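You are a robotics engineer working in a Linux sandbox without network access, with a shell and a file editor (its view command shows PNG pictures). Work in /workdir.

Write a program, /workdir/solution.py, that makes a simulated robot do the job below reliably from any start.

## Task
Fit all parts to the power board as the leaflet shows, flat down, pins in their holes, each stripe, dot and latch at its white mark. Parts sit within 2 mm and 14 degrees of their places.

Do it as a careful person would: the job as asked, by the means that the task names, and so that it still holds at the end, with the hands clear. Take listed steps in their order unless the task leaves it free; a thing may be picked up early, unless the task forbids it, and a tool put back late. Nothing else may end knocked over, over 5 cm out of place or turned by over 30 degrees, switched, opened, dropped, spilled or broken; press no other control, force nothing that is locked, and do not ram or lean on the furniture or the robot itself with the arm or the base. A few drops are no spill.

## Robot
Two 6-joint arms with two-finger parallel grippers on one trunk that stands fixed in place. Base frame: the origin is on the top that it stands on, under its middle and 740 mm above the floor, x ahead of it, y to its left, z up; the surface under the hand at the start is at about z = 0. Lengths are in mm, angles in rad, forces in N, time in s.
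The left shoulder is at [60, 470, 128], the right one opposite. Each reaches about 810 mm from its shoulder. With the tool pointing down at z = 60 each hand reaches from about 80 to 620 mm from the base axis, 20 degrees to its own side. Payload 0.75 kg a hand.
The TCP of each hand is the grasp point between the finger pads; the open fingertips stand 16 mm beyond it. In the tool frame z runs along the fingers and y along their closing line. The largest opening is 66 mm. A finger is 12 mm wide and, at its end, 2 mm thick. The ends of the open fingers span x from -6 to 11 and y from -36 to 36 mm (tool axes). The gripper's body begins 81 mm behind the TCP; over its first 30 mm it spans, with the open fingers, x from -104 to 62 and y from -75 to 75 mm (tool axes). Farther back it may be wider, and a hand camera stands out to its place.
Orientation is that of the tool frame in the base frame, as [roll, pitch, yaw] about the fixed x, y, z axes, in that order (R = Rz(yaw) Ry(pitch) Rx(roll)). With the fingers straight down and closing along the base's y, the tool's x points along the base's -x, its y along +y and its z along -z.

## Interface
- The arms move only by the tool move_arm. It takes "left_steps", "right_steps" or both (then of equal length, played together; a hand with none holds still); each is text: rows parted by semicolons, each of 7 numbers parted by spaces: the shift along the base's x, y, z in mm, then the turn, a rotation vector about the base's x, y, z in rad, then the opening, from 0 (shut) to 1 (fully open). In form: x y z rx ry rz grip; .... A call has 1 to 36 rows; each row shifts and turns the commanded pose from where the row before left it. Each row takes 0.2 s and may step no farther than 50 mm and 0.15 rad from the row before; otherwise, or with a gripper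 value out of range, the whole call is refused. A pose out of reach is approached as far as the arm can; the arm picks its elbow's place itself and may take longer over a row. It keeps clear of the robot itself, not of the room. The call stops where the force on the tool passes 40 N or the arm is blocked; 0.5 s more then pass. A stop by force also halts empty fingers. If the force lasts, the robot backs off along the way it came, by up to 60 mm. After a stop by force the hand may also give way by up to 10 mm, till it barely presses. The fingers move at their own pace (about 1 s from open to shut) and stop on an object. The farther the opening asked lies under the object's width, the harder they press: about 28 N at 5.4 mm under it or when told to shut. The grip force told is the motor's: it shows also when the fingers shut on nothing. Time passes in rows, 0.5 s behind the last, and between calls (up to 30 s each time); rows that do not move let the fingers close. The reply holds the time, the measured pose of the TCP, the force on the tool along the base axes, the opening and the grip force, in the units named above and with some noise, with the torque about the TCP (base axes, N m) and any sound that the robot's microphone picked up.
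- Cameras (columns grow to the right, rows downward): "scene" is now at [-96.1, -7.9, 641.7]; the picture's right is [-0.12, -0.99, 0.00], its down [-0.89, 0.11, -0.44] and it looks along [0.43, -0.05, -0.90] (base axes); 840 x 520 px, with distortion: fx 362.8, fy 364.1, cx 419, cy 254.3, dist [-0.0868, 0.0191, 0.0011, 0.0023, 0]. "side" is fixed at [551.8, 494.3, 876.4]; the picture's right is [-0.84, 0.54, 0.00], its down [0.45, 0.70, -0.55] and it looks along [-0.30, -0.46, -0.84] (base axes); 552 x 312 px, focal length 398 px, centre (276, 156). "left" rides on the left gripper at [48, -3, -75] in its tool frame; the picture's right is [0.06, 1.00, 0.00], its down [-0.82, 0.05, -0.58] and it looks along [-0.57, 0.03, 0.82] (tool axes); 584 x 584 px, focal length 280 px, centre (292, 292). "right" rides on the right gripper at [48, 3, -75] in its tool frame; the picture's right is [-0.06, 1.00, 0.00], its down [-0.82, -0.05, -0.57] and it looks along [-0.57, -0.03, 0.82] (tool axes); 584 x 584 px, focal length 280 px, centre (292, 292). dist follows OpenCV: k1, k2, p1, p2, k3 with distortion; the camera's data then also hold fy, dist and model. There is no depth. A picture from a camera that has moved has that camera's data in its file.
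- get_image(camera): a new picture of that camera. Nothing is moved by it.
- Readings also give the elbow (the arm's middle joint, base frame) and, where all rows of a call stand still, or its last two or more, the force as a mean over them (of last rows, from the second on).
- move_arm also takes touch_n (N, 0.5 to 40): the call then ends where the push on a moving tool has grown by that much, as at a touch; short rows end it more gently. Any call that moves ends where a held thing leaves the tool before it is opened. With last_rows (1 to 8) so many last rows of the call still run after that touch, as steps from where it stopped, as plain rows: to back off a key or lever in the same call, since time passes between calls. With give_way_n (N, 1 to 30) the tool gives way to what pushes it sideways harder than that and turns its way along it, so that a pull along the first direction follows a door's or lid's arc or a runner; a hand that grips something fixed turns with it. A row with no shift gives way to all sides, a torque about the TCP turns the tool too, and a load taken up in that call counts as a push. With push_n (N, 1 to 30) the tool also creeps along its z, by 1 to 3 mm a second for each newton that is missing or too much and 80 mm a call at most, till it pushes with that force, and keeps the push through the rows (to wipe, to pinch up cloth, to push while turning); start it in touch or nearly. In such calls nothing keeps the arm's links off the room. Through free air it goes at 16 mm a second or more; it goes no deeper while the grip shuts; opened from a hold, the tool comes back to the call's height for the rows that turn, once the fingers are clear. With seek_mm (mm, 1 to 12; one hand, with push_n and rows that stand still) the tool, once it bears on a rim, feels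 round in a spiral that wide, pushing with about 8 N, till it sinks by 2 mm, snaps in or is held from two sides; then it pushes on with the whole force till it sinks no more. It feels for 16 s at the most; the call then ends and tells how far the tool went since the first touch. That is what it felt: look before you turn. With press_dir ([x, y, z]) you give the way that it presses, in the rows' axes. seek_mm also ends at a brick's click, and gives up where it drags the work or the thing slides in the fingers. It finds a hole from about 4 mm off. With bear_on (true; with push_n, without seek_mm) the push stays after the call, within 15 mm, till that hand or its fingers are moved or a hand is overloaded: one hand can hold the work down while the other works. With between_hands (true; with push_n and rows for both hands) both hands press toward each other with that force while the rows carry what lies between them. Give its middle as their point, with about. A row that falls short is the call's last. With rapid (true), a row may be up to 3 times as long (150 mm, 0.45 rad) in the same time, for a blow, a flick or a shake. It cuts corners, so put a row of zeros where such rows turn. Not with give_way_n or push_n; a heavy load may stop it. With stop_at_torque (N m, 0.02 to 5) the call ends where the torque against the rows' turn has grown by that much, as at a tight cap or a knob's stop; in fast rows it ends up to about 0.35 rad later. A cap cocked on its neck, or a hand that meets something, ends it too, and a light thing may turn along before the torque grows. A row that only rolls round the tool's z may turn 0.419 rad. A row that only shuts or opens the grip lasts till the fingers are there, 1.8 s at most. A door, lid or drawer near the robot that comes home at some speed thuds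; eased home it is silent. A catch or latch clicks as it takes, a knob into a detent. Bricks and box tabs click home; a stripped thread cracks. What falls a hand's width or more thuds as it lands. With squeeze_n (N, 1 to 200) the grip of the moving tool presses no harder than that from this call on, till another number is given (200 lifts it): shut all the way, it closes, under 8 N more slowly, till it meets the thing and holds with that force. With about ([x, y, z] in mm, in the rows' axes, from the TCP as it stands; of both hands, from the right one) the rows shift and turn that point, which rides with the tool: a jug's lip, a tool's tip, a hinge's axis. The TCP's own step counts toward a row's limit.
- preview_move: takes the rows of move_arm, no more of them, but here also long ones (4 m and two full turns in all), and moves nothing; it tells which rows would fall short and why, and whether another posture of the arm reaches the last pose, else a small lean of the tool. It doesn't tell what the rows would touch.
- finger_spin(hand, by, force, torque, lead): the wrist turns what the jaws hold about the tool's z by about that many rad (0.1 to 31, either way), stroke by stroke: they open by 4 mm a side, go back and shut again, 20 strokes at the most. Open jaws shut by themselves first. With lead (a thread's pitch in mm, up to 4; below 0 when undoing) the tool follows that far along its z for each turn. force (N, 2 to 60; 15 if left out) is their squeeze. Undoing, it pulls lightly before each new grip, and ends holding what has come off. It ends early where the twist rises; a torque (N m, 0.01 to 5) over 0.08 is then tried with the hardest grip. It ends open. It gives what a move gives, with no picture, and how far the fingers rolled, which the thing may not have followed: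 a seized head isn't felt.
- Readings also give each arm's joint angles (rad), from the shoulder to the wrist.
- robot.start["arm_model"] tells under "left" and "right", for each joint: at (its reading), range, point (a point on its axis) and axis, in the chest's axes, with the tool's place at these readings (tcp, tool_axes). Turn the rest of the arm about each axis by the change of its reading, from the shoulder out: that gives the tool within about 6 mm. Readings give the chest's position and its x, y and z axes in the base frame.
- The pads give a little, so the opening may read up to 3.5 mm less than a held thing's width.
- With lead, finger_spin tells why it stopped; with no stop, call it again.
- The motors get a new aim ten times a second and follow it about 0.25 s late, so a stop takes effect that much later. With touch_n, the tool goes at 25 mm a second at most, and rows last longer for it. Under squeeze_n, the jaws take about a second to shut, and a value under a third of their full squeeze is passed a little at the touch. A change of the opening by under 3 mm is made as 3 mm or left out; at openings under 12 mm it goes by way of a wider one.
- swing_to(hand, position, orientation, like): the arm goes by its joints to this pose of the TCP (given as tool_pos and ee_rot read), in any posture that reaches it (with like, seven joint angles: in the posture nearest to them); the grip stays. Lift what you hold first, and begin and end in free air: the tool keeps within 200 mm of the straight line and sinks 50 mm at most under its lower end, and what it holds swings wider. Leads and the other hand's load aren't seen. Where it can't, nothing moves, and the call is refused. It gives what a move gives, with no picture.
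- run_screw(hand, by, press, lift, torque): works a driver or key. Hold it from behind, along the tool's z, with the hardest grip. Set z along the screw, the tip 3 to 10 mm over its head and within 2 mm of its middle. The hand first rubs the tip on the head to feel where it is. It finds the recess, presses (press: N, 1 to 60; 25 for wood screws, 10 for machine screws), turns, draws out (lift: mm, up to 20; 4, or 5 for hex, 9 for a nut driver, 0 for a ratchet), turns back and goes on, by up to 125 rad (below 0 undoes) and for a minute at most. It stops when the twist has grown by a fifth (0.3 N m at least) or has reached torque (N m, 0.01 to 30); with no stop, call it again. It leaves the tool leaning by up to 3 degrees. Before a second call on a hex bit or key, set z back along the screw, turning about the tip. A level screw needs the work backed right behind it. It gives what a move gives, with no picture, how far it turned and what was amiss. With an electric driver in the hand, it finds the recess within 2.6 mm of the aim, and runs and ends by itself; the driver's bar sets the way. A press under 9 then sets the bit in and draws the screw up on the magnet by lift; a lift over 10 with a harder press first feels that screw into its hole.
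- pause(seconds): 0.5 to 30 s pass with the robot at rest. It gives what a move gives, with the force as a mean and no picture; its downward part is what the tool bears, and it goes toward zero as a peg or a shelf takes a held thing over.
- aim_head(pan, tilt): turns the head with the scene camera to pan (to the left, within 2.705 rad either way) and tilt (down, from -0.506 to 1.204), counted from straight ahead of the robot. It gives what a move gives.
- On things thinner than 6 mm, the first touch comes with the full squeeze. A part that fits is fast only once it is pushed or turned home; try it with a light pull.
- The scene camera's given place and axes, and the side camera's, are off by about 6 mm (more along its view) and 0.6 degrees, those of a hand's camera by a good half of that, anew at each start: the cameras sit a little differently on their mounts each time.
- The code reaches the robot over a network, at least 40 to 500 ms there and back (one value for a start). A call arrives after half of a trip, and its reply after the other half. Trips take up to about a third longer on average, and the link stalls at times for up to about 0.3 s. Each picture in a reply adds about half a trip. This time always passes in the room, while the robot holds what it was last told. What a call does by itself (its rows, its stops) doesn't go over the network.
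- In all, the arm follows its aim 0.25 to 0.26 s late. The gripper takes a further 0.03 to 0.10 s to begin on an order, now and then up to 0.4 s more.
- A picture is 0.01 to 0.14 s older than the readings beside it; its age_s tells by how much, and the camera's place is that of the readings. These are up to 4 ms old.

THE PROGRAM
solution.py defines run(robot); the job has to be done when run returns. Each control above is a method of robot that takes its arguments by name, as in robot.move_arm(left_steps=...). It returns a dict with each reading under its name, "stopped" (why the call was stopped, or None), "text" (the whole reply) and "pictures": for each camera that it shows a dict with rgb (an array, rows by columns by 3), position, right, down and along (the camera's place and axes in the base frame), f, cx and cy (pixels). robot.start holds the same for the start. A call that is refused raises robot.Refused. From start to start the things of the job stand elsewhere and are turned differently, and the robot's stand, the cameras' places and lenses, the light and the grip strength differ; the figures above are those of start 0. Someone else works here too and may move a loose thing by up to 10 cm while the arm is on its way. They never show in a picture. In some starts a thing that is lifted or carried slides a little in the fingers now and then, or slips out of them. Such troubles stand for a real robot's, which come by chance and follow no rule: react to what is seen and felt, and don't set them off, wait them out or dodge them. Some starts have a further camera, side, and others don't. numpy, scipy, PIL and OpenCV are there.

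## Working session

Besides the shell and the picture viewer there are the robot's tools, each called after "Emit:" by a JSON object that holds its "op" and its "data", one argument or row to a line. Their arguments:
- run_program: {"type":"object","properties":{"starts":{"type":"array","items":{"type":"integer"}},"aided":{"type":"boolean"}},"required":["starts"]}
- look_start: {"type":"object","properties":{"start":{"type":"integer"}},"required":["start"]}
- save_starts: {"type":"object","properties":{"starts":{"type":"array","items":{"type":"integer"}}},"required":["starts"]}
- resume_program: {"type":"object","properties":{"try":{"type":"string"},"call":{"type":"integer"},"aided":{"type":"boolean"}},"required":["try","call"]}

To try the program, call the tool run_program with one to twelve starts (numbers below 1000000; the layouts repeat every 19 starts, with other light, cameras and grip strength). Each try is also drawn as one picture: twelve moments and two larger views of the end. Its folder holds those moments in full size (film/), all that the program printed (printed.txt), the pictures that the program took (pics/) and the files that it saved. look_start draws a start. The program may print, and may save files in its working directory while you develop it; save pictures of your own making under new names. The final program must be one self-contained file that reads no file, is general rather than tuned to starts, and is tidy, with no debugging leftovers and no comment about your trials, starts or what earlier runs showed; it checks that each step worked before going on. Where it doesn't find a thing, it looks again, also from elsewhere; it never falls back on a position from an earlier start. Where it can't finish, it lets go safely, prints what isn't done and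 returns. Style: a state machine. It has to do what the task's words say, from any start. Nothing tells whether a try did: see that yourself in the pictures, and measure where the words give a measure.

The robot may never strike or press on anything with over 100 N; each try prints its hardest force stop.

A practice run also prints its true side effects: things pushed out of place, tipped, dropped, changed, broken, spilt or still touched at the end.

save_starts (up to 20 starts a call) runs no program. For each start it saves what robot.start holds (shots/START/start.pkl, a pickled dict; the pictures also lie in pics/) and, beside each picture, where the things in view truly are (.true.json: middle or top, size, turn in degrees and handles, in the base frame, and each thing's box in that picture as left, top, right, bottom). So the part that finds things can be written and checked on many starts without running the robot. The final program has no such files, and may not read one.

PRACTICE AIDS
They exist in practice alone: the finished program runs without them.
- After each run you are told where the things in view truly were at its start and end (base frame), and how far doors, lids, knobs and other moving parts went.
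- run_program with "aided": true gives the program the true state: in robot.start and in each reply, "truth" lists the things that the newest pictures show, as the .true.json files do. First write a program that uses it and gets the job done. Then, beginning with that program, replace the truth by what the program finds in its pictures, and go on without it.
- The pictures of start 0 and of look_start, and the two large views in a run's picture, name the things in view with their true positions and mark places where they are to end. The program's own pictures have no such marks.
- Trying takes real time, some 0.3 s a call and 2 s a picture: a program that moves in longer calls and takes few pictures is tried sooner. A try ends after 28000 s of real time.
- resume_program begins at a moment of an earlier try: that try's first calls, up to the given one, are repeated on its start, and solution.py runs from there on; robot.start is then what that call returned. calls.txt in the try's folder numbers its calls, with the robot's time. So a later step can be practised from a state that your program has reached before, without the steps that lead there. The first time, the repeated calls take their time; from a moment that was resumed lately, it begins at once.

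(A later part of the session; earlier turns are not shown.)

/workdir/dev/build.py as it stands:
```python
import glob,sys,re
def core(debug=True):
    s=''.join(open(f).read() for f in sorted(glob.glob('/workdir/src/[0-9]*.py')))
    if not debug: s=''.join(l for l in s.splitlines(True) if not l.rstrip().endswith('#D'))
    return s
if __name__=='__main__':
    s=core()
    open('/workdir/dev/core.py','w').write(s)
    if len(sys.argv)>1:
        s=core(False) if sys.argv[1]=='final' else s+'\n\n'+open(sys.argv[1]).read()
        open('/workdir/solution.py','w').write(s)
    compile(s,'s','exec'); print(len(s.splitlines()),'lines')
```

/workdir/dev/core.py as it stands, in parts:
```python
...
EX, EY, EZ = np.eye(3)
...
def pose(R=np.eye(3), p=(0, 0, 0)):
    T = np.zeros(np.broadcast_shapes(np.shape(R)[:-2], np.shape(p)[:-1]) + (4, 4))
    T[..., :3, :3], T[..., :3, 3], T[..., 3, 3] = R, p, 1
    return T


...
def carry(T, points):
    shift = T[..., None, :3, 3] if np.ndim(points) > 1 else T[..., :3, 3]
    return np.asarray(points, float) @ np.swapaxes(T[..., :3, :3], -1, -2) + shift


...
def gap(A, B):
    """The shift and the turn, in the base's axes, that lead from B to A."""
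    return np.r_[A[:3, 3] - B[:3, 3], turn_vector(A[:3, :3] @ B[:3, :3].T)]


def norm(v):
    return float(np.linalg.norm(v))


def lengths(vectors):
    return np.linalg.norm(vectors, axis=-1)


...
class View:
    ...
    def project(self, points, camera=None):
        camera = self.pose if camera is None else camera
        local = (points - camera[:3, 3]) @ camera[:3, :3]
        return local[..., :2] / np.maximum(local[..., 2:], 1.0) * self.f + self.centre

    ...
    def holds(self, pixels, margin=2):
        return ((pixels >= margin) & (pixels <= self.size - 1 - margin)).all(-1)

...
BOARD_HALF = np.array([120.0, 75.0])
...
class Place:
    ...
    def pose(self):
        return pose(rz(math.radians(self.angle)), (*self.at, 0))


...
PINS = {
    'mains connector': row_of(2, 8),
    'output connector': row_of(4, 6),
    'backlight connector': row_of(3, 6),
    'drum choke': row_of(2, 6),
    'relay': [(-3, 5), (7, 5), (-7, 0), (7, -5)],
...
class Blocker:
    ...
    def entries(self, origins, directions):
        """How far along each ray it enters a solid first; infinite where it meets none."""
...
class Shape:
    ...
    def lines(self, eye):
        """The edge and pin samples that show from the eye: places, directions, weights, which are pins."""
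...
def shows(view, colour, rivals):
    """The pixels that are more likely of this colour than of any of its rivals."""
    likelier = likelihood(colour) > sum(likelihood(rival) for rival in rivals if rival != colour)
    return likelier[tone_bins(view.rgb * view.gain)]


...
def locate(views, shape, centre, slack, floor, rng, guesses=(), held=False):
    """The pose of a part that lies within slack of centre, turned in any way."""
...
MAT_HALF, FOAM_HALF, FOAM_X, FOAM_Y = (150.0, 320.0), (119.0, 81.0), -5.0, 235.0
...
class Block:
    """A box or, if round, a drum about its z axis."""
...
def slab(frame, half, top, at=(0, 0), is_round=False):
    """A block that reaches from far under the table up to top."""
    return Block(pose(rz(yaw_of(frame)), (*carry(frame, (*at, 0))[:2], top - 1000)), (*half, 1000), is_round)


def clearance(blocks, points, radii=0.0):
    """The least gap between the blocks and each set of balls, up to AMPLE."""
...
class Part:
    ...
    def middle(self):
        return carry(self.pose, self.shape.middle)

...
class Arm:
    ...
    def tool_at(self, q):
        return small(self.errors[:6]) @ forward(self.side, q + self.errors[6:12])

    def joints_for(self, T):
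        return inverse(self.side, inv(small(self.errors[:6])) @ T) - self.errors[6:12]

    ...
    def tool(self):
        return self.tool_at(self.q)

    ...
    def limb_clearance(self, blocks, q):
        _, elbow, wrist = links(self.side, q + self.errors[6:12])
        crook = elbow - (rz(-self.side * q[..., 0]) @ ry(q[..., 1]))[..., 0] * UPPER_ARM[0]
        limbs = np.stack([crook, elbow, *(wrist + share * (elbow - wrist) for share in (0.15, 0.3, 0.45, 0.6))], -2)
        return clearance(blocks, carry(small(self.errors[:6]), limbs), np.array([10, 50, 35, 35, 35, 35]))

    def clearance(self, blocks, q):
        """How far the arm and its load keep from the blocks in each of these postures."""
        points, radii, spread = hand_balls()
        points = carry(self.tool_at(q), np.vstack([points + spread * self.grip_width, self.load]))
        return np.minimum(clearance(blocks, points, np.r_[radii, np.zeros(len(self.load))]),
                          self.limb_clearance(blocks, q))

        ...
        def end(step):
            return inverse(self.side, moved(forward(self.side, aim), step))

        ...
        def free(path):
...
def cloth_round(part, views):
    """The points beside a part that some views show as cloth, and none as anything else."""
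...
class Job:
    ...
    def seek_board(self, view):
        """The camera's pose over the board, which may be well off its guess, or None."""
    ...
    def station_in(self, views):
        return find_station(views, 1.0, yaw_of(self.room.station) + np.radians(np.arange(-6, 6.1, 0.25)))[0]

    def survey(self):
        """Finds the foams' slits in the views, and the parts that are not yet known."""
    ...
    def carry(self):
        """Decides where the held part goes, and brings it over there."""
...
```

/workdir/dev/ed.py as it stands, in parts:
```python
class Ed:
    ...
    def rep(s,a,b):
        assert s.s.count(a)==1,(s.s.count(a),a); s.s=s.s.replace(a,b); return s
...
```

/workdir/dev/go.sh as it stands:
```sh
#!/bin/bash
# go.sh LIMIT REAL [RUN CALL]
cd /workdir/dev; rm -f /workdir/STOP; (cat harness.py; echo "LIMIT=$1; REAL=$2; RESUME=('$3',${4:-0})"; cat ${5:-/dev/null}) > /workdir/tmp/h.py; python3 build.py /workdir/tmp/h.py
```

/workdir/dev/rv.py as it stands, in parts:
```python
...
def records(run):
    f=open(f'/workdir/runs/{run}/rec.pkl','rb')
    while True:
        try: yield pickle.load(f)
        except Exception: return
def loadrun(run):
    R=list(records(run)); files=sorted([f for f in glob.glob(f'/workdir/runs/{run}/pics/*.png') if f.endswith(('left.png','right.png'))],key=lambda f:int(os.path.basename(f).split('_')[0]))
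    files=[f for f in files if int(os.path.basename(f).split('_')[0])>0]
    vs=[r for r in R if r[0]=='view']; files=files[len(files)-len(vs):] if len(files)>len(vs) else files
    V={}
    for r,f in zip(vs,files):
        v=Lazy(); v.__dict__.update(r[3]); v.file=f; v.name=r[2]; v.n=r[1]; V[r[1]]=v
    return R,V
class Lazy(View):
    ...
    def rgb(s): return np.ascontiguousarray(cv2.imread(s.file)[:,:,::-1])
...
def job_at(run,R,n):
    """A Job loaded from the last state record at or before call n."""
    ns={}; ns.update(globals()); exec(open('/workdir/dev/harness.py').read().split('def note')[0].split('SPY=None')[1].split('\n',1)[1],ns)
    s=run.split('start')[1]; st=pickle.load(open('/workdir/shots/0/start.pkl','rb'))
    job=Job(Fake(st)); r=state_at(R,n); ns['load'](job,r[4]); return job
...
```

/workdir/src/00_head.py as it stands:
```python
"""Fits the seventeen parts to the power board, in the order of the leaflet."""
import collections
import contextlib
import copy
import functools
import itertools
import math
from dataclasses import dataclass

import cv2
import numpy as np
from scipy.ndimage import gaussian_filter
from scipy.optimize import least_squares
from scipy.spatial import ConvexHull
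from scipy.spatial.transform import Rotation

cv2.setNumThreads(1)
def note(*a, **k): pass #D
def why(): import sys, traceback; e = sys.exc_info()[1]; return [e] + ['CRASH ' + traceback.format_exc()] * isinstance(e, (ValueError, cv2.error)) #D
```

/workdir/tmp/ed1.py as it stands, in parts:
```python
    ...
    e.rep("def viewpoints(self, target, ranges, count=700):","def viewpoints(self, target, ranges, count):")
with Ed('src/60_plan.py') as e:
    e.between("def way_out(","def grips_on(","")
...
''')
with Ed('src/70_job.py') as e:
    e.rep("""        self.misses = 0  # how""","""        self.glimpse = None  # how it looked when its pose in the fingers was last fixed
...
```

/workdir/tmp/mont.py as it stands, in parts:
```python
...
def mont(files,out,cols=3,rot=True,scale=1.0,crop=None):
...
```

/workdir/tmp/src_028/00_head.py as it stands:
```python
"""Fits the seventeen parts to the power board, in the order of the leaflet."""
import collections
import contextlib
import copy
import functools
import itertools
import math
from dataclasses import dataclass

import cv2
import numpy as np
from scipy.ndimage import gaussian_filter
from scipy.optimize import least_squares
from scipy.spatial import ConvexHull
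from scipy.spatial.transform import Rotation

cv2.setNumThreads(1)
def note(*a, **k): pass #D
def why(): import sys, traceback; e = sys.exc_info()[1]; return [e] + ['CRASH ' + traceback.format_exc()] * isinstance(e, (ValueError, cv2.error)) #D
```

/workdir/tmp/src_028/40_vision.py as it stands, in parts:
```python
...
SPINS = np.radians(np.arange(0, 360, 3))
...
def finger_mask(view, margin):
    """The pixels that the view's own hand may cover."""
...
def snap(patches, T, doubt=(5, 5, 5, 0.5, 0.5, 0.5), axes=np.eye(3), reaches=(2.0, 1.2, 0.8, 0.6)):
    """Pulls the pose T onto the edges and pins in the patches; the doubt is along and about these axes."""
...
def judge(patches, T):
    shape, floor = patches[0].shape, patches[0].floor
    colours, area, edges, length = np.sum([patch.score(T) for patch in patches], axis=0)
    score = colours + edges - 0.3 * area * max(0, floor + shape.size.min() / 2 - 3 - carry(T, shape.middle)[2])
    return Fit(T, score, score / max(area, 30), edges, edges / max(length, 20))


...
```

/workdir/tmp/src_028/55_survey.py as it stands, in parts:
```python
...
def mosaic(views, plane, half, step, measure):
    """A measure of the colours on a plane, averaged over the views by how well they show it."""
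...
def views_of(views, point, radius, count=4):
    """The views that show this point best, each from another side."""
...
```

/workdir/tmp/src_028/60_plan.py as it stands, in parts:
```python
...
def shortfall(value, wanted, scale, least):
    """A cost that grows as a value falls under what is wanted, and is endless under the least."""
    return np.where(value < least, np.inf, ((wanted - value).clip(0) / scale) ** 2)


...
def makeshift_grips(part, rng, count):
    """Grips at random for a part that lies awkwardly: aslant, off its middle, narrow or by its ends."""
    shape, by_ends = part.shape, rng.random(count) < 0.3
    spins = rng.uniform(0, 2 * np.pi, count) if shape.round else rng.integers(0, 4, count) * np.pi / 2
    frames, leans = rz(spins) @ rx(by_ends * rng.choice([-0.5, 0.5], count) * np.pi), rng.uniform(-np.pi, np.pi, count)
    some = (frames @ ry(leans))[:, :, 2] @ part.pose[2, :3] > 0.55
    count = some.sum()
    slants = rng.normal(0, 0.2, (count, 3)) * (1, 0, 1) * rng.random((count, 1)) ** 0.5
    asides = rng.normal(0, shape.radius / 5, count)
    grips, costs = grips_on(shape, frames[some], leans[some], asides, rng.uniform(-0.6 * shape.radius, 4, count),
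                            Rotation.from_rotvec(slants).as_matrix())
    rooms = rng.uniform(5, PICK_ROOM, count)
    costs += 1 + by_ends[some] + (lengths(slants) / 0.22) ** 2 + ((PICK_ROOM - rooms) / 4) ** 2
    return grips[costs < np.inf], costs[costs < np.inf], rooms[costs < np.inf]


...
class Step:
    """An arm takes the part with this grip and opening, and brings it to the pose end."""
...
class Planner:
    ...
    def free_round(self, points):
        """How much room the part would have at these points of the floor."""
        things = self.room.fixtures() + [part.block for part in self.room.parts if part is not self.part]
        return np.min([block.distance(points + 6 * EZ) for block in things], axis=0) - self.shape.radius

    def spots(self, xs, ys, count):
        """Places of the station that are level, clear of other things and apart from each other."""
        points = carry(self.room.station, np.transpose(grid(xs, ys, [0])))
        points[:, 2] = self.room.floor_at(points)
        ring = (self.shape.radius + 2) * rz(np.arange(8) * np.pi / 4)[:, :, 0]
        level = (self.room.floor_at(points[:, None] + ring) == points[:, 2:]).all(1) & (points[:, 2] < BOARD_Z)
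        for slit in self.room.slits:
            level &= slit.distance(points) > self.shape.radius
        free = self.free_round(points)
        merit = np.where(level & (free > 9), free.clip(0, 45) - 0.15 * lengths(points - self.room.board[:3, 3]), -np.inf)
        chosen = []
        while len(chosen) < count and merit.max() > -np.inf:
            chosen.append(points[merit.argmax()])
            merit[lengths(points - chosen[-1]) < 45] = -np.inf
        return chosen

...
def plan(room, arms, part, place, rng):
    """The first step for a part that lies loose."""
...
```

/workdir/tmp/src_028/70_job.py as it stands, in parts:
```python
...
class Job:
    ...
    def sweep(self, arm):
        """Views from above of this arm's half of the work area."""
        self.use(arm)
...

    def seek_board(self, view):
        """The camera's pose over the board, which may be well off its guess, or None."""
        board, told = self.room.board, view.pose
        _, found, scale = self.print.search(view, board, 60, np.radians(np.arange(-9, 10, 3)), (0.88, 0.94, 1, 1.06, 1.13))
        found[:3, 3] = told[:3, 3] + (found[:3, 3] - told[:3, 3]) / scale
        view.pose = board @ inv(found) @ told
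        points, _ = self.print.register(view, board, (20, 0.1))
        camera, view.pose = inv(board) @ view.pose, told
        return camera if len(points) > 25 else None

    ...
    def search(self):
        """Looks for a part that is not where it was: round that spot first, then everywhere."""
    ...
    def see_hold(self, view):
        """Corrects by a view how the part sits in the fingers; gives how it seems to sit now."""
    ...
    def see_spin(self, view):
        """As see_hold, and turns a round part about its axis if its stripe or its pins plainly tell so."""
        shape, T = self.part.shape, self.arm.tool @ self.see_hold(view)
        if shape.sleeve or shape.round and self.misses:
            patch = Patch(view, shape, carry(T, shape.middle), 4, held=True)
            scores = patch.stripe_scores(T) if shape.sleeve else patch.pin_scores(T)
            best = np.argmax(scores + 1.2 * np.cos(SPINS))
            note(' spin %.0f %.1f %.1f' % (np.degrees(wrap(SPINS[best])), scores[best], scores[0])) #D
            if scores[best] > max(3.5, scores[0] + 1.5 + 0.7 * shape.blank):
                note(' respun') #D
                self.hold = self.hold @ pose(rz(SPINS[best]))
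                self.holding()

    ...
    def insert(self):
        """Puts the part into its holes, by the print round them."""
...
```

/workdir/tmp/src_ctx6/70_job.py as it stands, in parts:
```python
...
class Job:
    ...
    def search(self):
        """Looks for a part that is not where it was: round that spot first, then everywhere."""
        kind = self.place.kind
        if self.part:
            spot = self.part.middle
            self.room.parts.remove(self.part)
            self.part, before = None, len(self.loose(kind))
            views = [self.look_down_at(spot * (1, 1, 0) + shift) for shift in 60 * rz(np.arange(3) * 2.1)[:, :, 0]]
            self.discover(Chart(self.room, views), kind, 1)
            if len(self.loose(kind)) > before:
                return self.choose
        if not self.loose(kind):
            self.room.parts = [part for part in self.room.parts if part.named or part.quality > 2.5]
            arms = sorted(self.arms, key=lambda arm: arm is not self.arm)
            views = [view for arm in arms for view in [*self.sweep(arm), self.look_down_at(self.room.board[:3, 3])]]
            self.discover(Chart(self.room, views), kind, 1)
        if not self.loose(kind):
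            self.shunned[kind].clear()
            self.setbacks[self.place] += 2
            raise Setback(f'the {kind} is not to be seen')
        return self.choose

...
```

View /workdir/tmp/a.png

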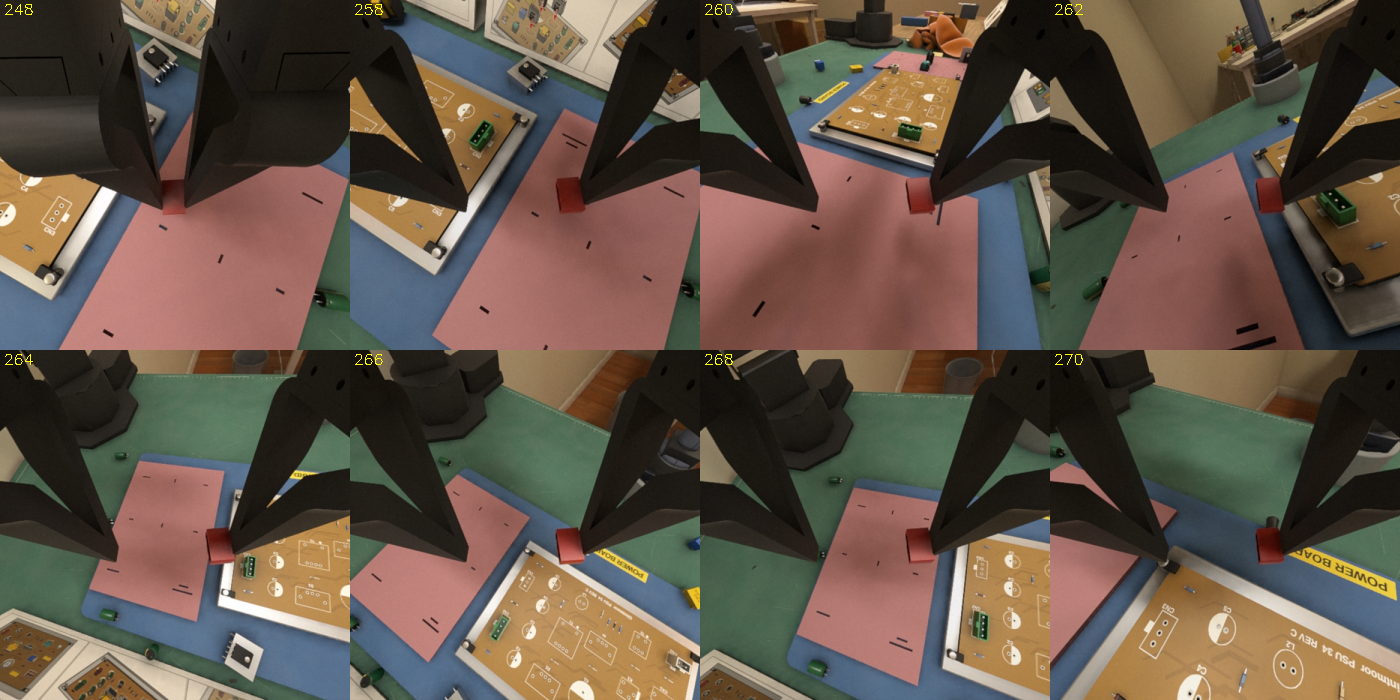

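```bash
cd /workdir; for d in runs/026_* runs/027_* runs/028_*; do sed -E 's/\[ */[/g; s/ +/ /g' $d/out.txt | awk -v d=$(basename $d) '/ == /{pl=$4; st=$3} / plan /{if(w) print " ?"; w=0; s=$0; sub(/.*closing \[/,"",s); sub(/\].*/,"",s); split(s,c," "); if(c[3]>0.6||c[3]<-0.6){printf "%s %s %s cost %s tilt %s:", substr(d,3,1) substr(d,10),$1,pl,$5,$NF; w=1}} w&&/ shut /&&!/SETBACK/{printf " shut %s/%s",$3,$5} w&&/TAKEN/{printf " slip"} w&&/SETBACK/{print " -> SETBACK",$3,$4,$5,$6,$7,$8; w=0} w&&/ examined /{s=$0; sub(/.*moved \[/,"",s); sub(/\].*/,"",s); split(s,m," "); printf " -> next seen moved %.0f s %s\n", sqrt(m[1]^2+m[2]^2), $NF; w=0}'; done | cut -c1-110; echo; cat runs/02[678]_*/out.txt | grep -c " plan "
```

```text
650 324 L2 cost 18.6 tilt 2: shut 15.5/19.8 -> next seen moved 5 s 22
650 883 C2 cost 13.8 tilt 9: shut 19.8/25.0 slip -> next seen moved 2 s 5
650 977 C3 cost 13.2 tilt 6: shut 24.1/25.0 -> next seen moved 1 s 6
650 1136 C5 cost 11.2 tilt 7: shut 24.1/25.0 -> next seen moved 0 s 2
651 301 L2 cost 18.7 tilt 4: shut 19.4/19.8 slip -> next seen moved 1 s 7
652 417 L2 cost 18.4 tilt 4: shut 19.4/19.8 -> next seen moved 1 s 2
652 758 CX2 cost 12.5 tilt 29: shut 18.9/23.6 slip -> next seen moved 1 s 2
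653 327 L2 cost 17.8 tilt 8: shut 19.4/19.8 -> next seen moved 8 s 11
653 826 C2 cost 13.3 tilt 20: shut 24.3/25.0 slip -> next seen moved 3 s 12
653 1244 C5 cost 11.9 tilt 8: shut 24.3/25.0 -> next seen moved 12 s 98
654 279 L2 cost 18.8 tilt 6: shut 18.9/19.8 -> next seen moved 1 s 3
654 886 C4 cost 11.2 tilt 20: shut 23.8/25.0 -> next seen moved 15 s 128
654 1012 C5 cost 11.2 tilt 8: shut 24.2/25.0 -> next seen moved 2 s 12
654 1118 C1 cost 10.1 tilt 13: shut 34.7/39.9 -> next seen moved 12 s 50
655 967 C5 cost 12.0 tilt 10: -> SETBACK grasp no free way  
655 974 C5 cost 12.2 tilt 7: shut 19.9/25.0 slip -> next seen moved 0 s 46
655 1409 L2 cost 17.9 tilt 9: shut 19.6/19.8 -> next seen moved 1 s 7
656 295 L2 cost 18.5 tilt 11: shut 19.2/19.8 -> next seen moved 1 s 3
656 787 C2 cost 12.2 tilt 17: shut 24.1/25.0 -> next seen moved 1 s 4
656 975 C4 cost 11.3 tilt 18: shut 20.1/25.0 -> next seen moved 8 s 31
657 341 CN3 cost 15.4 tilt 46: shut 11.9/17.0 slip -> next seen moved 2 s 3
657 435 L2 cost 18.9 tilt 21: shut 15.1/19.8 -> next seen moved 10 s 30
657 951 C3 cost 11.2 tilt 3: shut 24.2/25.0 slip -> next seen moved 1 s 3
657 1111 C5 cost 11.9 tilt 32: shut 24.0/25.0 -> next seen moved 6 s 45
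658 1282 C2 cost 11.2 tilt 4: shut 24.0/25.0 -> next seen moved 3 s 11
658 1377 C3 cost 19.7 tilt 21: shut 24.6/25.0 -> next seen moved 2 s 2
658 1542 C5 cost 12.0 tilt 37: shut 20.0/25.0 slip -> next seen moved 5 s 66
658 1928 D1 cost 11.8 tilt 15: shut 35.3/36.3 -> next seen moved 1 s 4
660 999 CX2 cost 11.6 tilt 16: shut 18.7/23.6 slip -> next seen moved 1 s 1
663 264 L2 cost 18.5 tilt 13: -> SETBACK grasp it is not where it
663 273 L2 cost 18.7 tilt 6: shut 19.5/19.8 -> next seen moved 1 s 6
665 724 CX2 cost 12.4 tilt 31: shut 18.9/23.6 -> next seen moved 10 s 2
665 896 C2 cost 11.5 tilt 20: shut 20.0/25.0 slip -> next seen moved 6 s 14
665 1018 C3 cost 11.3 tilt 14: shut 23.9/25.0 -> next seen moved 17 s 133
761 326 L2 cost 18.1 tilt 2: shut 19.0/19.8 -> next seen moved 2 s 2
761 897 C3 cost 18.9 tilt 37: shut 19.8/25.0 -> next seen moved 1 s 16
761 1056 C5 cost 10.8 tilt 3: shut 24.2/25.0 slip -> next seen moved 2 s 23
762 341 L2 cost 18.3 tilt 1: shut 19.3/19.8 slip -> next seen moved 1 s 4
762 1122 C4 cost 11.3 tilt 8: shut 24.1/25.0 -> next seen moved 7 s 17
762 1217 C5 cost 11.7 tilt 6: shut 24.1/25.0 -> next seen moved 3 s 15
764 465 CX1 cost 13.0 tilt 27: shut 19.2/23.6 -> next seen moved 1 s 3
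764 854 C2 cost 12.1 tilt 5: shut 24.4/25.0 slip -> next seen moved 0 s 9
764 950 C3 cost 13.3 tilt 19: shut 24.4/25.0 -> next seen moved 2 s 15
764 1045 C4 cost 11.4 tilt 6: shut 24.0/25.0 -> next seen moved 1 s 4
764 1136 C5 cost 11.0 tilt 8: shut 24.2/25.0 -> next seen moved 16 s 127
766 287 CN3 cost 17.1 tilt 21: shut 12.0/17.0 slip -> next seen moved 4 s 21
767 817 C2 cost 10.2 tilt 17: shut 20.0/25.0 -> next seen moved 4 s 14
768 292 L2 cost 18.2 tilt 7: shut 19.4/19.8 -> next seen moved 3 s 31
769 422 L2 cost 18.4 tilt 8: shut 18.9/19.8 slip -> next seen moved 4 s 51
769 1002 C2 cost 13.1 tilt 7: shut 20.2/25.0 -> next seen moved 7 s 20
769 1094 C3 cost 12.6 tilt 20: shut 19.9/25.0 slip -> next seen moved 2 s 25
770 2020 D1 cost 12.1 tilt 2: shut 35.9/36.3 -> next seen moved 0 s 1
771 336 L2 cost 18.3 tilt 6: shut 19.1/19.8 -> next seen moved 1 s 3
771 766 CX2 cost 12.1 tilt 29: shut 19.1/23.6 slip -> next seen moved 1 s 3
777 1127 C3 cost 31.1 tilt 25: shut 20.6/25.0 -> next seen moved 5 s 8
777 1561 C5 cost 11.9 tilt 33: shut 24.4/25.0 -> next seen moved 0 s 2
777 1865 D1 cost 12.0 tilt 15: shut 35.4/36.3 -> next seen moved 0 s 1
779 537 L2 cost 18.7 tilt 18: shut 19.1/19.8 -> next seen moved 1 s 11
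779 829 CX2 cost 11.8 tilt 32: shut 22.3/23.6 -> next seen moved 1 s 1
779 1176 C4 cost 12.4 tilt 30: shut 23.9/25.0 -> next seen moved 2 s 15
872 322 L2 cost 18.1 tilt 9: shut 19.2/19.8 -> next seen moved 3 s 3.2
872 580 CX1 cost 13.2 tilt 22: shut 18.8/23.6 slip -> next seen moved 0 s 3.1
872 882 C2 cost 12.8 tilt 8: shut 19.9/25.0 slip -> next seen moved 5 s 3.0
872 1078 C4 cost 11.8 tilt 17: shut 24.2/25.0 -> next seen moved 2 s 3.1
873 277 L2 cost 19.3 tilt 17: shut 19.1/19.8 slip -> next seen moved 2 s 3.2
873 873 C4 cost 11.2 tilt 2: shut 24.2/25.0 -> next seen moved 4 s 2.9
873 967 C5 cost 11.8 tilt 3: shut 24.2/25.0 -> next seen moved 9 s 2.9
873 1063 C1 cost 10.0 tilt 16: shut 35.5/39.9 slip -> next seen moved 5 s 2.9
875 271 L2 cost 18.7 tilt 4: shut 19.0/19.8 -> next seen moved 1 s 2.9
875 801 C2 cost 11.8 tilt 3: shut 23.8/25.0 -> next seen moved 21 s -0.3
875 1015 C4 cost 11.3 tilt 14: shut 19.9/25.0 -> next seen moved 7 s 2.4
876 235 CN3 cost 14.7 tilt 39: shut 13.1/17.0 slip slip -> next seen moved 24 s -0.4
876 1109 C5 cost 12.2 tilt 24: shut 24.0/25.0 -> SETBACK lift stopped in row 5 (right
878 973 C1 cost 12.6 tilt 17: shut 0.0/39.9 -> SETBACK grasp the fingers shut on nothing
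878 996 C1 cost 10.2 tilt 3: shut 35.0/39.9 slip -> next seen moved 2 s 2.9
880 327 L2 cost 18.2 tilt 13: shut 19.2/19.8 slip -> next seen moved 1 s 3.3
880 833 C3 cost 16.2 tilt 11: shut 19.6/25.0 -> next seen moved 7 s 2.6
880 993 C5 cost 10.9 tilt 2: shut 24.2/25.0 -> next seen moved 12 s 3.1
882 269 L2 cost 18.5 tilt 6: shut 19.0/19.8 -> next seen moved 7 s 3.0
884 410 K1 cost 11.8 tilt 49: shut 18.4/19.9 -> next seen moved 1 s 3.0
884 708 CX2 cost 12.2 tilt 33: shut 18.8/23.6 slip -> next seen moved 2 s 3.3
884 877 C2 cost 11.8 tilt 22: shut 24.0/25.0 slip -> next seen moved 0 s 2.7
884 1165 C5 cost 30.4 tilt 14: shut 19.6/25.0 slip -> next seen moved 6 s 2.9
886 862 C2 cost 11.8 tilt 22: shut 0.0/25.0 -> SETBACK grasp the fingers shut on nothing
886 884 C2 cost 13.8 tilt 19: shut 19.8/25.0 slip -> next seen moved 2 s 2.8
888 327 L2 cost 18.6 tilt 6: shut 19.2/19.8 -> next seen moved 0 s 3.0
888 920 C2 cost 13.3 tilt 0: shut 24.5/25.0 slip -> next seen moved 1 s 2.9
888 1038 C3 cost 12.7 tilt 22: shut 24.2/25.0 -> next seen moved 4 s 3.1
888 1311 C1 cost 11.1 tilt 11: shut 39.5/39.9 -> SETBACK grasp the fingers have caught something
890 329 L2 cost 18.5 tilt 5: shut 19.4/19.8 slip -> next seen moved 1 s 3.2
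890 723 CX2 cost 12.0 tilt 28: shut 19.0/23.6 -> next seen moved 1 s 3.1

1384
```

```bash
cd /workdir/dev; export PYTHONPATH=.:../tmp:$PYTHONPATH; cat > ../tmp/z1.py <<'E'
from rv import *
R,V=loadrun('028_start76'); ims=[]
for n in (242,246,250,258,260,262,264,266,268,270,272,274,276,278):
    v=V[max(k for k in V if k<=n)]; c=v.project(carry(v.tool,(2,0,10))); 
    c2=v.project(carry(v.tool,(2,-v.opening/2+5,10))) if v.opening>60 else c
    for cc in [c2]:
        S=2.2; M=np.array([[-S,0,90+S*cc[0]],[0,-S,90+S*cc[1]]]); im=cv2.warpAffine(v.rgb[:,:,::-1],M,(180,180),flags=cv2.INTER_CUBIC); im=(255*(im/255.)**.65).astype(np.uint8)
        cv2.putText(im,'%d z%.0f'%(v.n,v.tool[2,3]),(3,14),0,.45,(0,255,255)); ims.append(im)
    print(v.n,v.tool[:3,3].round(),v.tool[:3,1].round(2))
mont(ims,'/workdir/tmp/a.png',7,False)
E
python3 ../tmp/z1.py; grep -E "^ *27[2-9]" ../runs/028_start76/calls.txt | cut -c1-160; grep -i -E "thud|sound" -r ../runs/028_start76/calls.txt | head
```

```text
242 [  99. -190.   16.] [ 0.27  0.96 -0.01]
246 [ 100. -190.   53.] [ 0.27  0.96 -0.01]
250 [ 326. -164.   48.] [-0.5   0.86 -0.01]
258 [ 305. -157.   85.] [-0.53  0.85  0.  ]
260 [ 340. -211.   70.] [-0.9  -0.43 -0.03]
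262 [ 337. -152.   81.] [-0.07 -0.91  0.4 ]
264 [ 355. -172.  176.] [ 0.29 -0.95  0.14]
266 [ 265. -111.  189.] [ 0.58 -0.81 -0.01]
268 [ 306. -208.  176.] [ 0.33 -0.93  0.16]
270 [217. -80.  72.] [ 0.48 -0.88 -0.03]
272 [ 174. -120.   73.] [-0.97 -0.26 -0.03]
274 [164. -84.  71.] [ 0.29  0.96 -0.02]
276 [184. -71.  87.] [ 0.98 -0.09 -0.19]
278 [ 232. -106.  182.] [ 0.99  0.08 -0.09]
272 499.9 s get_image
273 504.8 s move_arm
274 505.1 s get_image
275 509.4 s move_arm
276 509.9 s get_image
277 513.7 s move_arm
278 514.0 s get_image
279 517.7 s move_arm
```

View /workdir/tmp/a.png

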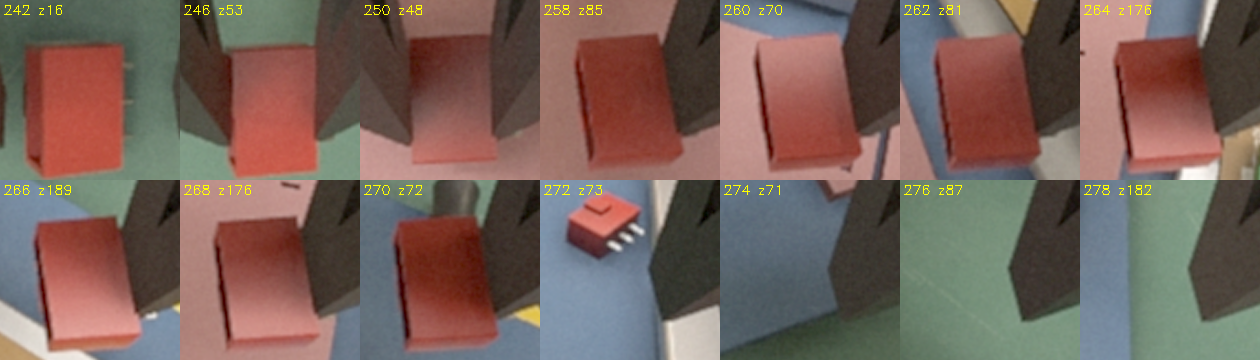

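```bash
cd /workdir; python3 - <<'E'
import sys; sys.path.insert(0,'dev')
from ed import Ed
with Ed('src/70_job.py') as e:
    e.rep("""        \"\"\"As see_hold, and turns a round part about its axis if its stripe or its pins plainly tell so.\"\"\"
        shape, T = self.part.shape, self.arm.tool @ self.see_hold(view)
        if shape.sleeve or shape.round and self.misses:
""","""        \"\"\"As see_hold; a round part that was taken lying may have rolled, which its stripe or its pins tell.\"\"\"
        shape, T = self.part.shape, self.arm.tool @ self.see_hold(view)
        if not self.part.read and (shape.sleeve or shape.round and self.misses):
""")
    e.rep("if scores[best] > max(3.5, scores[0] + 1.5 + 0.7 * shape.blank):","if scores[best] > max(2.5, scores[0] + 1.5) + shape.blank:")
with Ed('src/60_plan.py') as e:
    e.rep("    costs += 1 + by_ends[some] + (lengths(slants)","    hooking = 1 + 4 * (len(PINS[shape.kind]) > 2)  # a fingertip that presses on the pins may get caught between them\n    costs += 1 + hooking * by_ends[some] + (lengths(slants)")
E
cd dev; python3 build.py; export PYTHONPATH=.:../tmp:$PYTHONPATH; cat > ../tmp/z2.py <<'E'
from rv import *
for run,n in (('026_start57',341),('027_start66',287),('028_start76',235),('028_start84',410),('027_start70',2020),('027_start77',1865)):
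    R=list(records(run)); job=job_at(run,R,n); out=[]
    for k in range(3):
        st=plan(job.room,job.arms,job.part,job.place,np.random.default_rng(k))
        out.append('%s %.1f cl %s tilt %.0f'%(st.arm.name[0],st.cost,st.grip[:3,1].round(1),np.degrees(np.arccos(-(job.part.pose@st.grip)[2,2]))))
    print(run,job.part.shape.kind,job.part.middle.round(),out)
E
python3 ../tmp/z2.py
```

```text
2624 linesTraceback (most recent call last):
  File "/workdir/dev/../tmp/z2.py", line 3, in <module>
    R=list(records(run)); job=job_at(run,R,n); out=[]
                              ~~~~~~^^^^^^^^^
  File "/workdir/dev/rv.py", line 28, in job_at
    job=Job(Fake(st)); r=state_at(R,n); ns['load'](job,r[4]); return job
  File "/workdir/dev/core.py", line 2014, in __init__
    self.faults = (Setback, robot.Refused, ValueError, cv2.error)  # the last two come of a fit that makes no sense
                            ^^^^^^^^^^^^^
AttributeError: 'Fake' object has no attribute 'Refused'
```

```bash
cd /workdir/dev; export PYTHONPATH=.:../tmp:$PYTHONPATH; echo "Fake.Refused=KeyError" >> data.py; python3 ../tmp/z2.py
```

```text
026_start57 backlight connector [  90. -183.    7.] ['r 14.1 cl [-1.  -0.3  0.1] tilt 34', 'r 12.1 cl [-1.  -0.1  0.2] tilt 38', 'r 14.8 cl [ 1.  -0.  -0.2] tilt 56']
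027_start66 backlight connector [ 121. -335.    7.] ['r 19.2 cl [0.  0.2 1. ] tilt 39', 'r 21.1 cl [-0.   0.2  1. ] tilt 40', 'r 20.2 cl [-0.1  0.2  1. ] tilt 42']
028_start76 backlight connector [  90. -184.    7.] ['r 18.5 cl [-1.  -0.2  0.1] tilt 14', 'r 12.2 cl [-1.  -0.1  0.2] tilt 38', 'r 18.1 cl [-1.  -0.1  0.2] tilt 29']
028_start84 relay [  3. 116.   8.] ['l 15.5 cl [0.1 0.  1. ] tilt 53', 'l 15.3 cl [0. 0. 1.] tilt 51', 'l 15.8 cl [-0.   0.1  1. ] tilt 53']
027_start70 heat sink [433. 307.   7.] ['l 14.8 cl [ 1. -0. -0.] tilt 9', 'l 14.1 cl [1. 0. 0.] tilt 10', 'l 14.0 cl [ 1. -0. -0.] tilt 7']
027_start77 heat sink [ 517. -275.   13.] ['r 16.5 cl [-0.  0. -1.] tilt 26', 'r 16.5 cl [-0. -0. -1.] tilt 15', 'r 16.7 cl [-0.  0. -1.] tilt 17']
```

```bash
cd /workdir; python3 - <<'E'
import sys; sys.path.insert(0,'dev')
from ed import Ed
with Ed('src/60_plan.py') as e:
    e.rep("    hooking = 1 + 4 * (len(PINS[shape.kind]) > 2)  # a fingertip that presses on the pins may get caught between them\n",
          "    hooking = 1 + 4 * ('connector' in shape.kind)  # a fingertip that presses on its pins may get caught between them\n")
E
awk 'length>120 && !/#D$/{print FILENAME":"FNR": "$0}' src/*.py
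```

```text
src/40_vision.py:180:         apart = lengths((pixels - np.roll(pixels, len(SPINS) // 2, 0))[:, 0] @ np.c_[across, 0.2 * along]) / self.scale ** 2
src/40_vision.py:361:             fits += [judge(patches, snap(patches, fits[0].pose @ pose(p=shift))) for shift in 3 * np.r_[np.eye(3), -np.eye(3)]]
src/55_survey.py:32:         votes = np.where(shows(view, 'foam', ('table', 'mat', 'paper', 'board', 'cloth')), 1, -1) * ~finger_mask(view, 3)
src/55_survey.py:60:     dark = mosaic(views, plane, FOAM_HALF, step, lambda flat: (1 - flat / (cv2.medianBlur(flat, 21) + 1.0))[..., 0].clip(0))
src/55_survey.py:107:         plain = view.holds(pixels) & ~finger_mask(view, 3)[y, x] & np.isinf(part.shape.blocker.entries(local, eye - local))
src/55_survey.py:172:             views, centre = views_of(self.views, spot, shape.radius), spot + (np.median(shape.size) / 2 - self.HEIGHT) * EZ
src/55_survey.py:176:                 if (part.quality + (part.sharpness > 2.4) > max(part.shape.poor - 0.7, 0.8 if part.shape is shape else 2)
src/60_plan.py:28:     costs = (shortfall(np.minimum(inside, back).max(1), 3.5, 1.5, 1.5) + shortfall((back * (inside > 0)).max(1), 6, 3, 2)
src/60_plan.py:144:             gaps = np.min([clearance(self.blocks, points, radii), arm.limb_clearance(self.blocks, arm.joints_for(tools)),
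src/60_plan.py:169:         merit = np.where(level & (free > 9), free.clip(0, 45) - 0.15 * lengths(points - self.room.board[:3, 3]), -np.inf)
src/60_plan.py:251:         return Step(self.arms[a], self.grips[g], self.widths[g] + self.rooms[g], self.stops[stop], stop in self.goals, cost)
src/70_job.py:7: BLIND_TRIALS = [(0, 0, 0), (0, 0, 0), (0, 0, 1.3), (0, 0, -1.3), (1.5, 0, 0.6), (-1.5, 0, -0.6)]  # with no mark to go by
src/70_job.py:92:         _, found, scale = self.print.search(view, board, 60, np.radians(np.arange(-9, 10, 3)), (0.88, 0.94, 1, 1.06, 1.13))
src/70_job.py:182:         barred = [] if self.place else [Block(self.room.board, (*BOARD_HALF + 14, 60)), slab(pose(), (50, 900), 100, (-25, 0))]
src/70_job.py:192:         self.views = [view for arm in sorted(self.arms, key=lambda arm: arm is not self.arm) for view in self.sweep(arm)]
src/70_job.py:527:         """Whether the part is flat down at this place, the right way round; if the views leave doubt, more are taken."""
```

```bash
cd /workdir; python3 - <<'E'
import sys; sys.path.insert(0,'dev')
from ed import Ed
with Ed('src/00_head.py') as e:
    e.rep('"""Fits the seventeen parts to the power board, in the order of the leaflet."""',
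'''"""Fits the seventeen parts to the power board, in the order of the leaflet.

The arms are first calibrated on the board's print, and the parts are found by their shapes and colours. Each part is
then examined from close by, rested and taken anew until it is held from above, led into its holes by the hand's
camera, and checked. The state machine is the class Job, at the end.
"""''')
with Ed('src/40_vision.py') as e:
    e.rep("""        apart = lengths((pixels - np.roll(pixels, len(SPINS) // 2, 0))[:, 0] @ np.c_[across, 0.2 * along]) / self.scale ** 2
""","""        between = (pixels - np.roll(pixels, len(SPINS) // 2, 0))[:, 0]
        apart = lengths(between @ np.c_[across, 0.2 * along]) / self.scale ** 2
""")
    e.rep("""            fits += [judge(patches, snap(patches, fits[0].pose @ pose(p=shift))) for shift in 3 * np.r_[np.eye(3), -np.eye(3)]]
""","""            beside = fits[0].pose @ pose(p=3 * np.r_[np.eye(3), -np.eye(3)])
            fits += [judge(patches, snap(patches, T)) for T in beside]
""")
with Ed('src/55_survey.py') as e:
    e.rep("""        votes = np.where(shows(view, 'foam', ('table', 'mat', 'paper', 'board', 'cloth')), 1, -1) * ~finger_mask(view, 3)
""","""        foam = shows(view, 'foam', ('table', 'mat', 'paper', 'board', 'cloth'))
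        votes = np.where(foam, 1, -1) * ~finger_mask(view, 3)
""")
    e.rep("""    dark = mosaic(views, plane, FOAM_HALF, step, lambda flat: (1""","""    dark = mosaic(views, plane, FOAM_HALF, step,
                  lambda flat: (1""")
    e.rep("""        plain = view.holds(pixels) & ~finger_mask(view, 3)[y, x] & np.isinf(part.shape.blocker.entries(local, eye - local))
""","""        plain = view.holds(pixels) & ~finger_mask(view, 3)[y, x]
        plain &= np.isinf(part.shape.blocker.entries(local, eye - local))
""")
    e.rep("""            views, centre = views_of(self.views, spot, shape.radius), spot + (np.median(shape.size) / 2 - self.HEIGHT) * EZ
""","""            views = views_of(self.views, spot, shape.radius)
            centre = spot + (np.median(shape.size) / 2 - self.HEIGHT) * EZ
""")
    e.rep("""                if (part.quality + (part.sharpness > 2.4) > max(part.shape.poor - 0.7, 0.8 if part.shape is shape else 2)
                        and views_of(views, part.middle, shape.radius / 2) and clearance(known, part.middle[None]) > 2):
""","""                needed = max(part.shape.poor - 0.7, 0.8 if part.shape is shape else 2)
                if (part.quality + (part.sharpness > 2.4) > needed and views_of(views, part.middle, shape.radius / 2)
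                        and clearance(known, part.middle[None]) > 2):
""")
with Ed('src/60_plan.py') as e:
    e.rep("""    costs = (shortfall(np.minimum(inside, back).max(1), 3.5, 1.5, 1.5) + shortfall((back * (inside > 0)).max(1), 6, 3, 2)
             + (depths / 10) ** 2 + (asides / 6) ** 2)
""","""    costs = (shortfall(np.minimum(inside, back).max(1), 3.5, 1.5, 1.5)
             + shortfall((back * (inside > 0)).max(1), 6, 3, 2) + (depths / 10) ** 2 + (asides / 6) ** 2)
""")
    e.rep("""np.min([clearance(self.blocks, points, radii), arm.limb_clearance(self.blocks, arm.joints_for(tools)),
                           clearance(self.blocks, points + 15 * out[:, None], radii)], axis=0)""",
"""np.min([clearance(self.blocks, points, radii),
                           clearance(self.blocks, points + 15 * out[:, None], radii),
                           arm.limb_clearance(self.blocks, arm.joints_for(tools))], axis=0)""")
    e.rep("""        free = self.free_round(points)
        merit = np.where(level & (free > 9), free.clip(0, 45) - 0.15 * lengths(points - self.room.board[:3, 3]), -np.inf)
""","""        free, distance = self.free_round(points), lengths(points - self.room.board[:3, 3])
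        merit = np.where(level & (free > 9), free.clip(0, 45) - 0.15 * distance, -np.inf)
""")
    e.rep("""        return Step(self.arms[a], self.grips[g], self.widths[g] + self.rooms[g], self.stops[stop], stop in self.goals, cost)
""","""        opening = self.widths[g] + self.rooms[g]
        return Step(self.arms[a], self.grips[g], opening, self.stops[stop], stop in self.goals, cost)
""")
with Ed('src/70_job.py') as e:
    e.rep("""BLIND_TRIALS = [(0, 0, 0), (0, 0, 0), (0, 0, 1.3), (0, 0, -1.3), (1.5, 0, 0.6), (-1.5, 0, -0.6)]  # with no mark to go by
""","""# The same for a round part that has no mark to go by.
BLIND_TRIALS = [(0, 0, 0), (0, 0, 0), (0, 0, 1.3), (0, 0, -1.3), (1.5, 0, 0.6), (-1.5, 0, -0.6)]
""")
    e.rep("""        board, told = self.room.board, view.pose
        _, found, scale = self.print.search(view, board, 60, np.radians(np.arange(-9, 10, 3)), (0.88, 0.94, 1, 1.06, 1.13))
""","""        board, told, angles = self.room.board, view.pose, np.radians(np.arange(-9, 10, 3))
        _, found, scale = self.print.search(view, board, 60, angles, (0.88, 0.94, 1, 1.06, 1.13))
""")
    e.rep("""        barred = [] if self.place else [Block(self.room.board, (*BOARD_HALF + 14, 60)), slab(pose(), (50, 900), 100, (-25, 0))]
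""","""        unlikely = [Block(self.room.board, (*BOARD_HALF + 14, 60)), slab(pose(), (50, 900), 100, (-25, 0))]
        barred = [] if self.place else unlikely
""")
    e.rep("""        self.views = [view for arm in sorted(self.arms, key=lambda arm: arm is not self.arm) for view in self.sweep(arm)]
""","""        arms = sorted(self.arms, key=lambda arm: arm is not self.arm)
        self.views = [view for arm in arms for view in self.sweep(arm)]
""")
    e.rep("Whether the part is flat down at this place, the right way round; if the views leave doubt, more are taken.","Whether the part is flat down at this place, the right way round; in doubt, more views are taken.")
E
awk 'length>120 && !/#D$/{print FILENAME":"FNR": "$0}' src/*.py; cd dev; python3 build.py; export PYTHONPATH=.:../tmp:$PYTHONPATH; python3 ../tmp/z2.py; ls ../tmp/*.py | wc -l; grep -l "Chart(" ../tmp/*.py | xargs ls -t | head -5
```

```text
2641 lines
026_start57 backlight connector [  90. -183.    7.] ['r 14.1 cl [-1.  -0.3  0.1] tilt 34', 'r 12.1 cl [-1.  -0.1  0.2] tilt 38', 'r 14.8 cl [ 1.  -0.  -0.2] tilt 56']
027_start66 backlight connector [ 121. -335.    7.] ['r 19.2 cl [0.  0.2 1. ] tilt 39', 'r 21.1 cl [-0.   0.2  1. ] tilt 40', 'r 20.2 cl [-0.1  0.2  1. ] tilt 42']
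028_start76 backlight connector [  90. -184.    7.] ['r 18.5 cl [-1.  -0.2  0.1] tilt 14', 'r 12.2 cl [-1.  -0.1  0.2] tilt 38', 'r 18.1 cl [-1.  -0.1  0.2] tilt 29']
028_start84 relay [  3. 116.   8.] ['l 11.5 cl [0.1 0.  1. ] tilt 53', 'l 11.3 cl [0. 0. 1.] tilt 51', 'l 11.8 cl [-0.   0.1  1. ] tilt 53']
027_start70 heat sink [433. 307.   7.] ['l 12.8 cl [ 0.2 -0.  -1. ] tilt 6', 'l 12.6 cl [ 0. -0. -1.] tilt 2', 'l 12.8 cl [-0.   0.1  1. ] tilt 7']
027_start77 heat sink [ 517. -275.   13.] ['r 12.5 cl [-0.  0. -1.] tilt 26', 'r 12.5 cl [-0. -0. -1.] tilt 15', 'r 12.7 cl [-0.  0. -1.] tilt 17']
92
../tmp/v2.py
../tmp/ed1.py
../tmp/q2.py
../tmp/p3.py
../tmp/s9.py
```

```bash
cd /workdir/dev; export PYTHONPATH=.:../tmp:$PYTHONPATH; cat > ../tmp/z3.py <<'E'
from rv import *
import core
run='028_start88'; R,V=loadrun(run)
n=[r for r in R if r[0]=='state'][0][1]; job=job_at(run,R,n); old=job.room.parts; job.room.parts=[]; job.place=None
vs=[V[k] for k in sorted(V) if k<=n]
for v in vs:
    a=job.arms[int(v.name=='right')]; v.tool,v.gain=a.tool_at(v.q),a.gain; v.pose=v.tool@a.mount
job.views=vs; print(gap(job.station_in(vs),job.room.station).round(2)); job.survey()
print(len(old),len(job.room.parts),[round(min(norm(p.middle-o.middle) for o in old),1) for p in job.room.parts])
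print(job.seek_board(vs[3]) is not None)
job=job_at(run,R,1311); views=[V[k] for k in sorted(V) if k<=1311][-3:]; print(len(cloth_round(job.part,views)))
f=locate(views,job.part.shape,job.part.middle,12,0,job.rng); print(f.quality,f.sharpness)
E
python3 ../tmp/z3.py
```

```text
[0. 0. 0. 0. 0. 0.]
17 17 [0.0, 0.0, 0.0, 0.0, 0.1, 0.1, 0.0, 0.0, 0.0, 0.0, 0.0, 0.0, 0.0, 0.0, 0.0, 0.1, 0.1]
True
1262
3.010164688551757 2.4491569770419694
```

```bash
cd /workdir/dev; bash go.sh 99 9000; cp -r ../src ../tmp/src_029
```

```text
2696 lines
```

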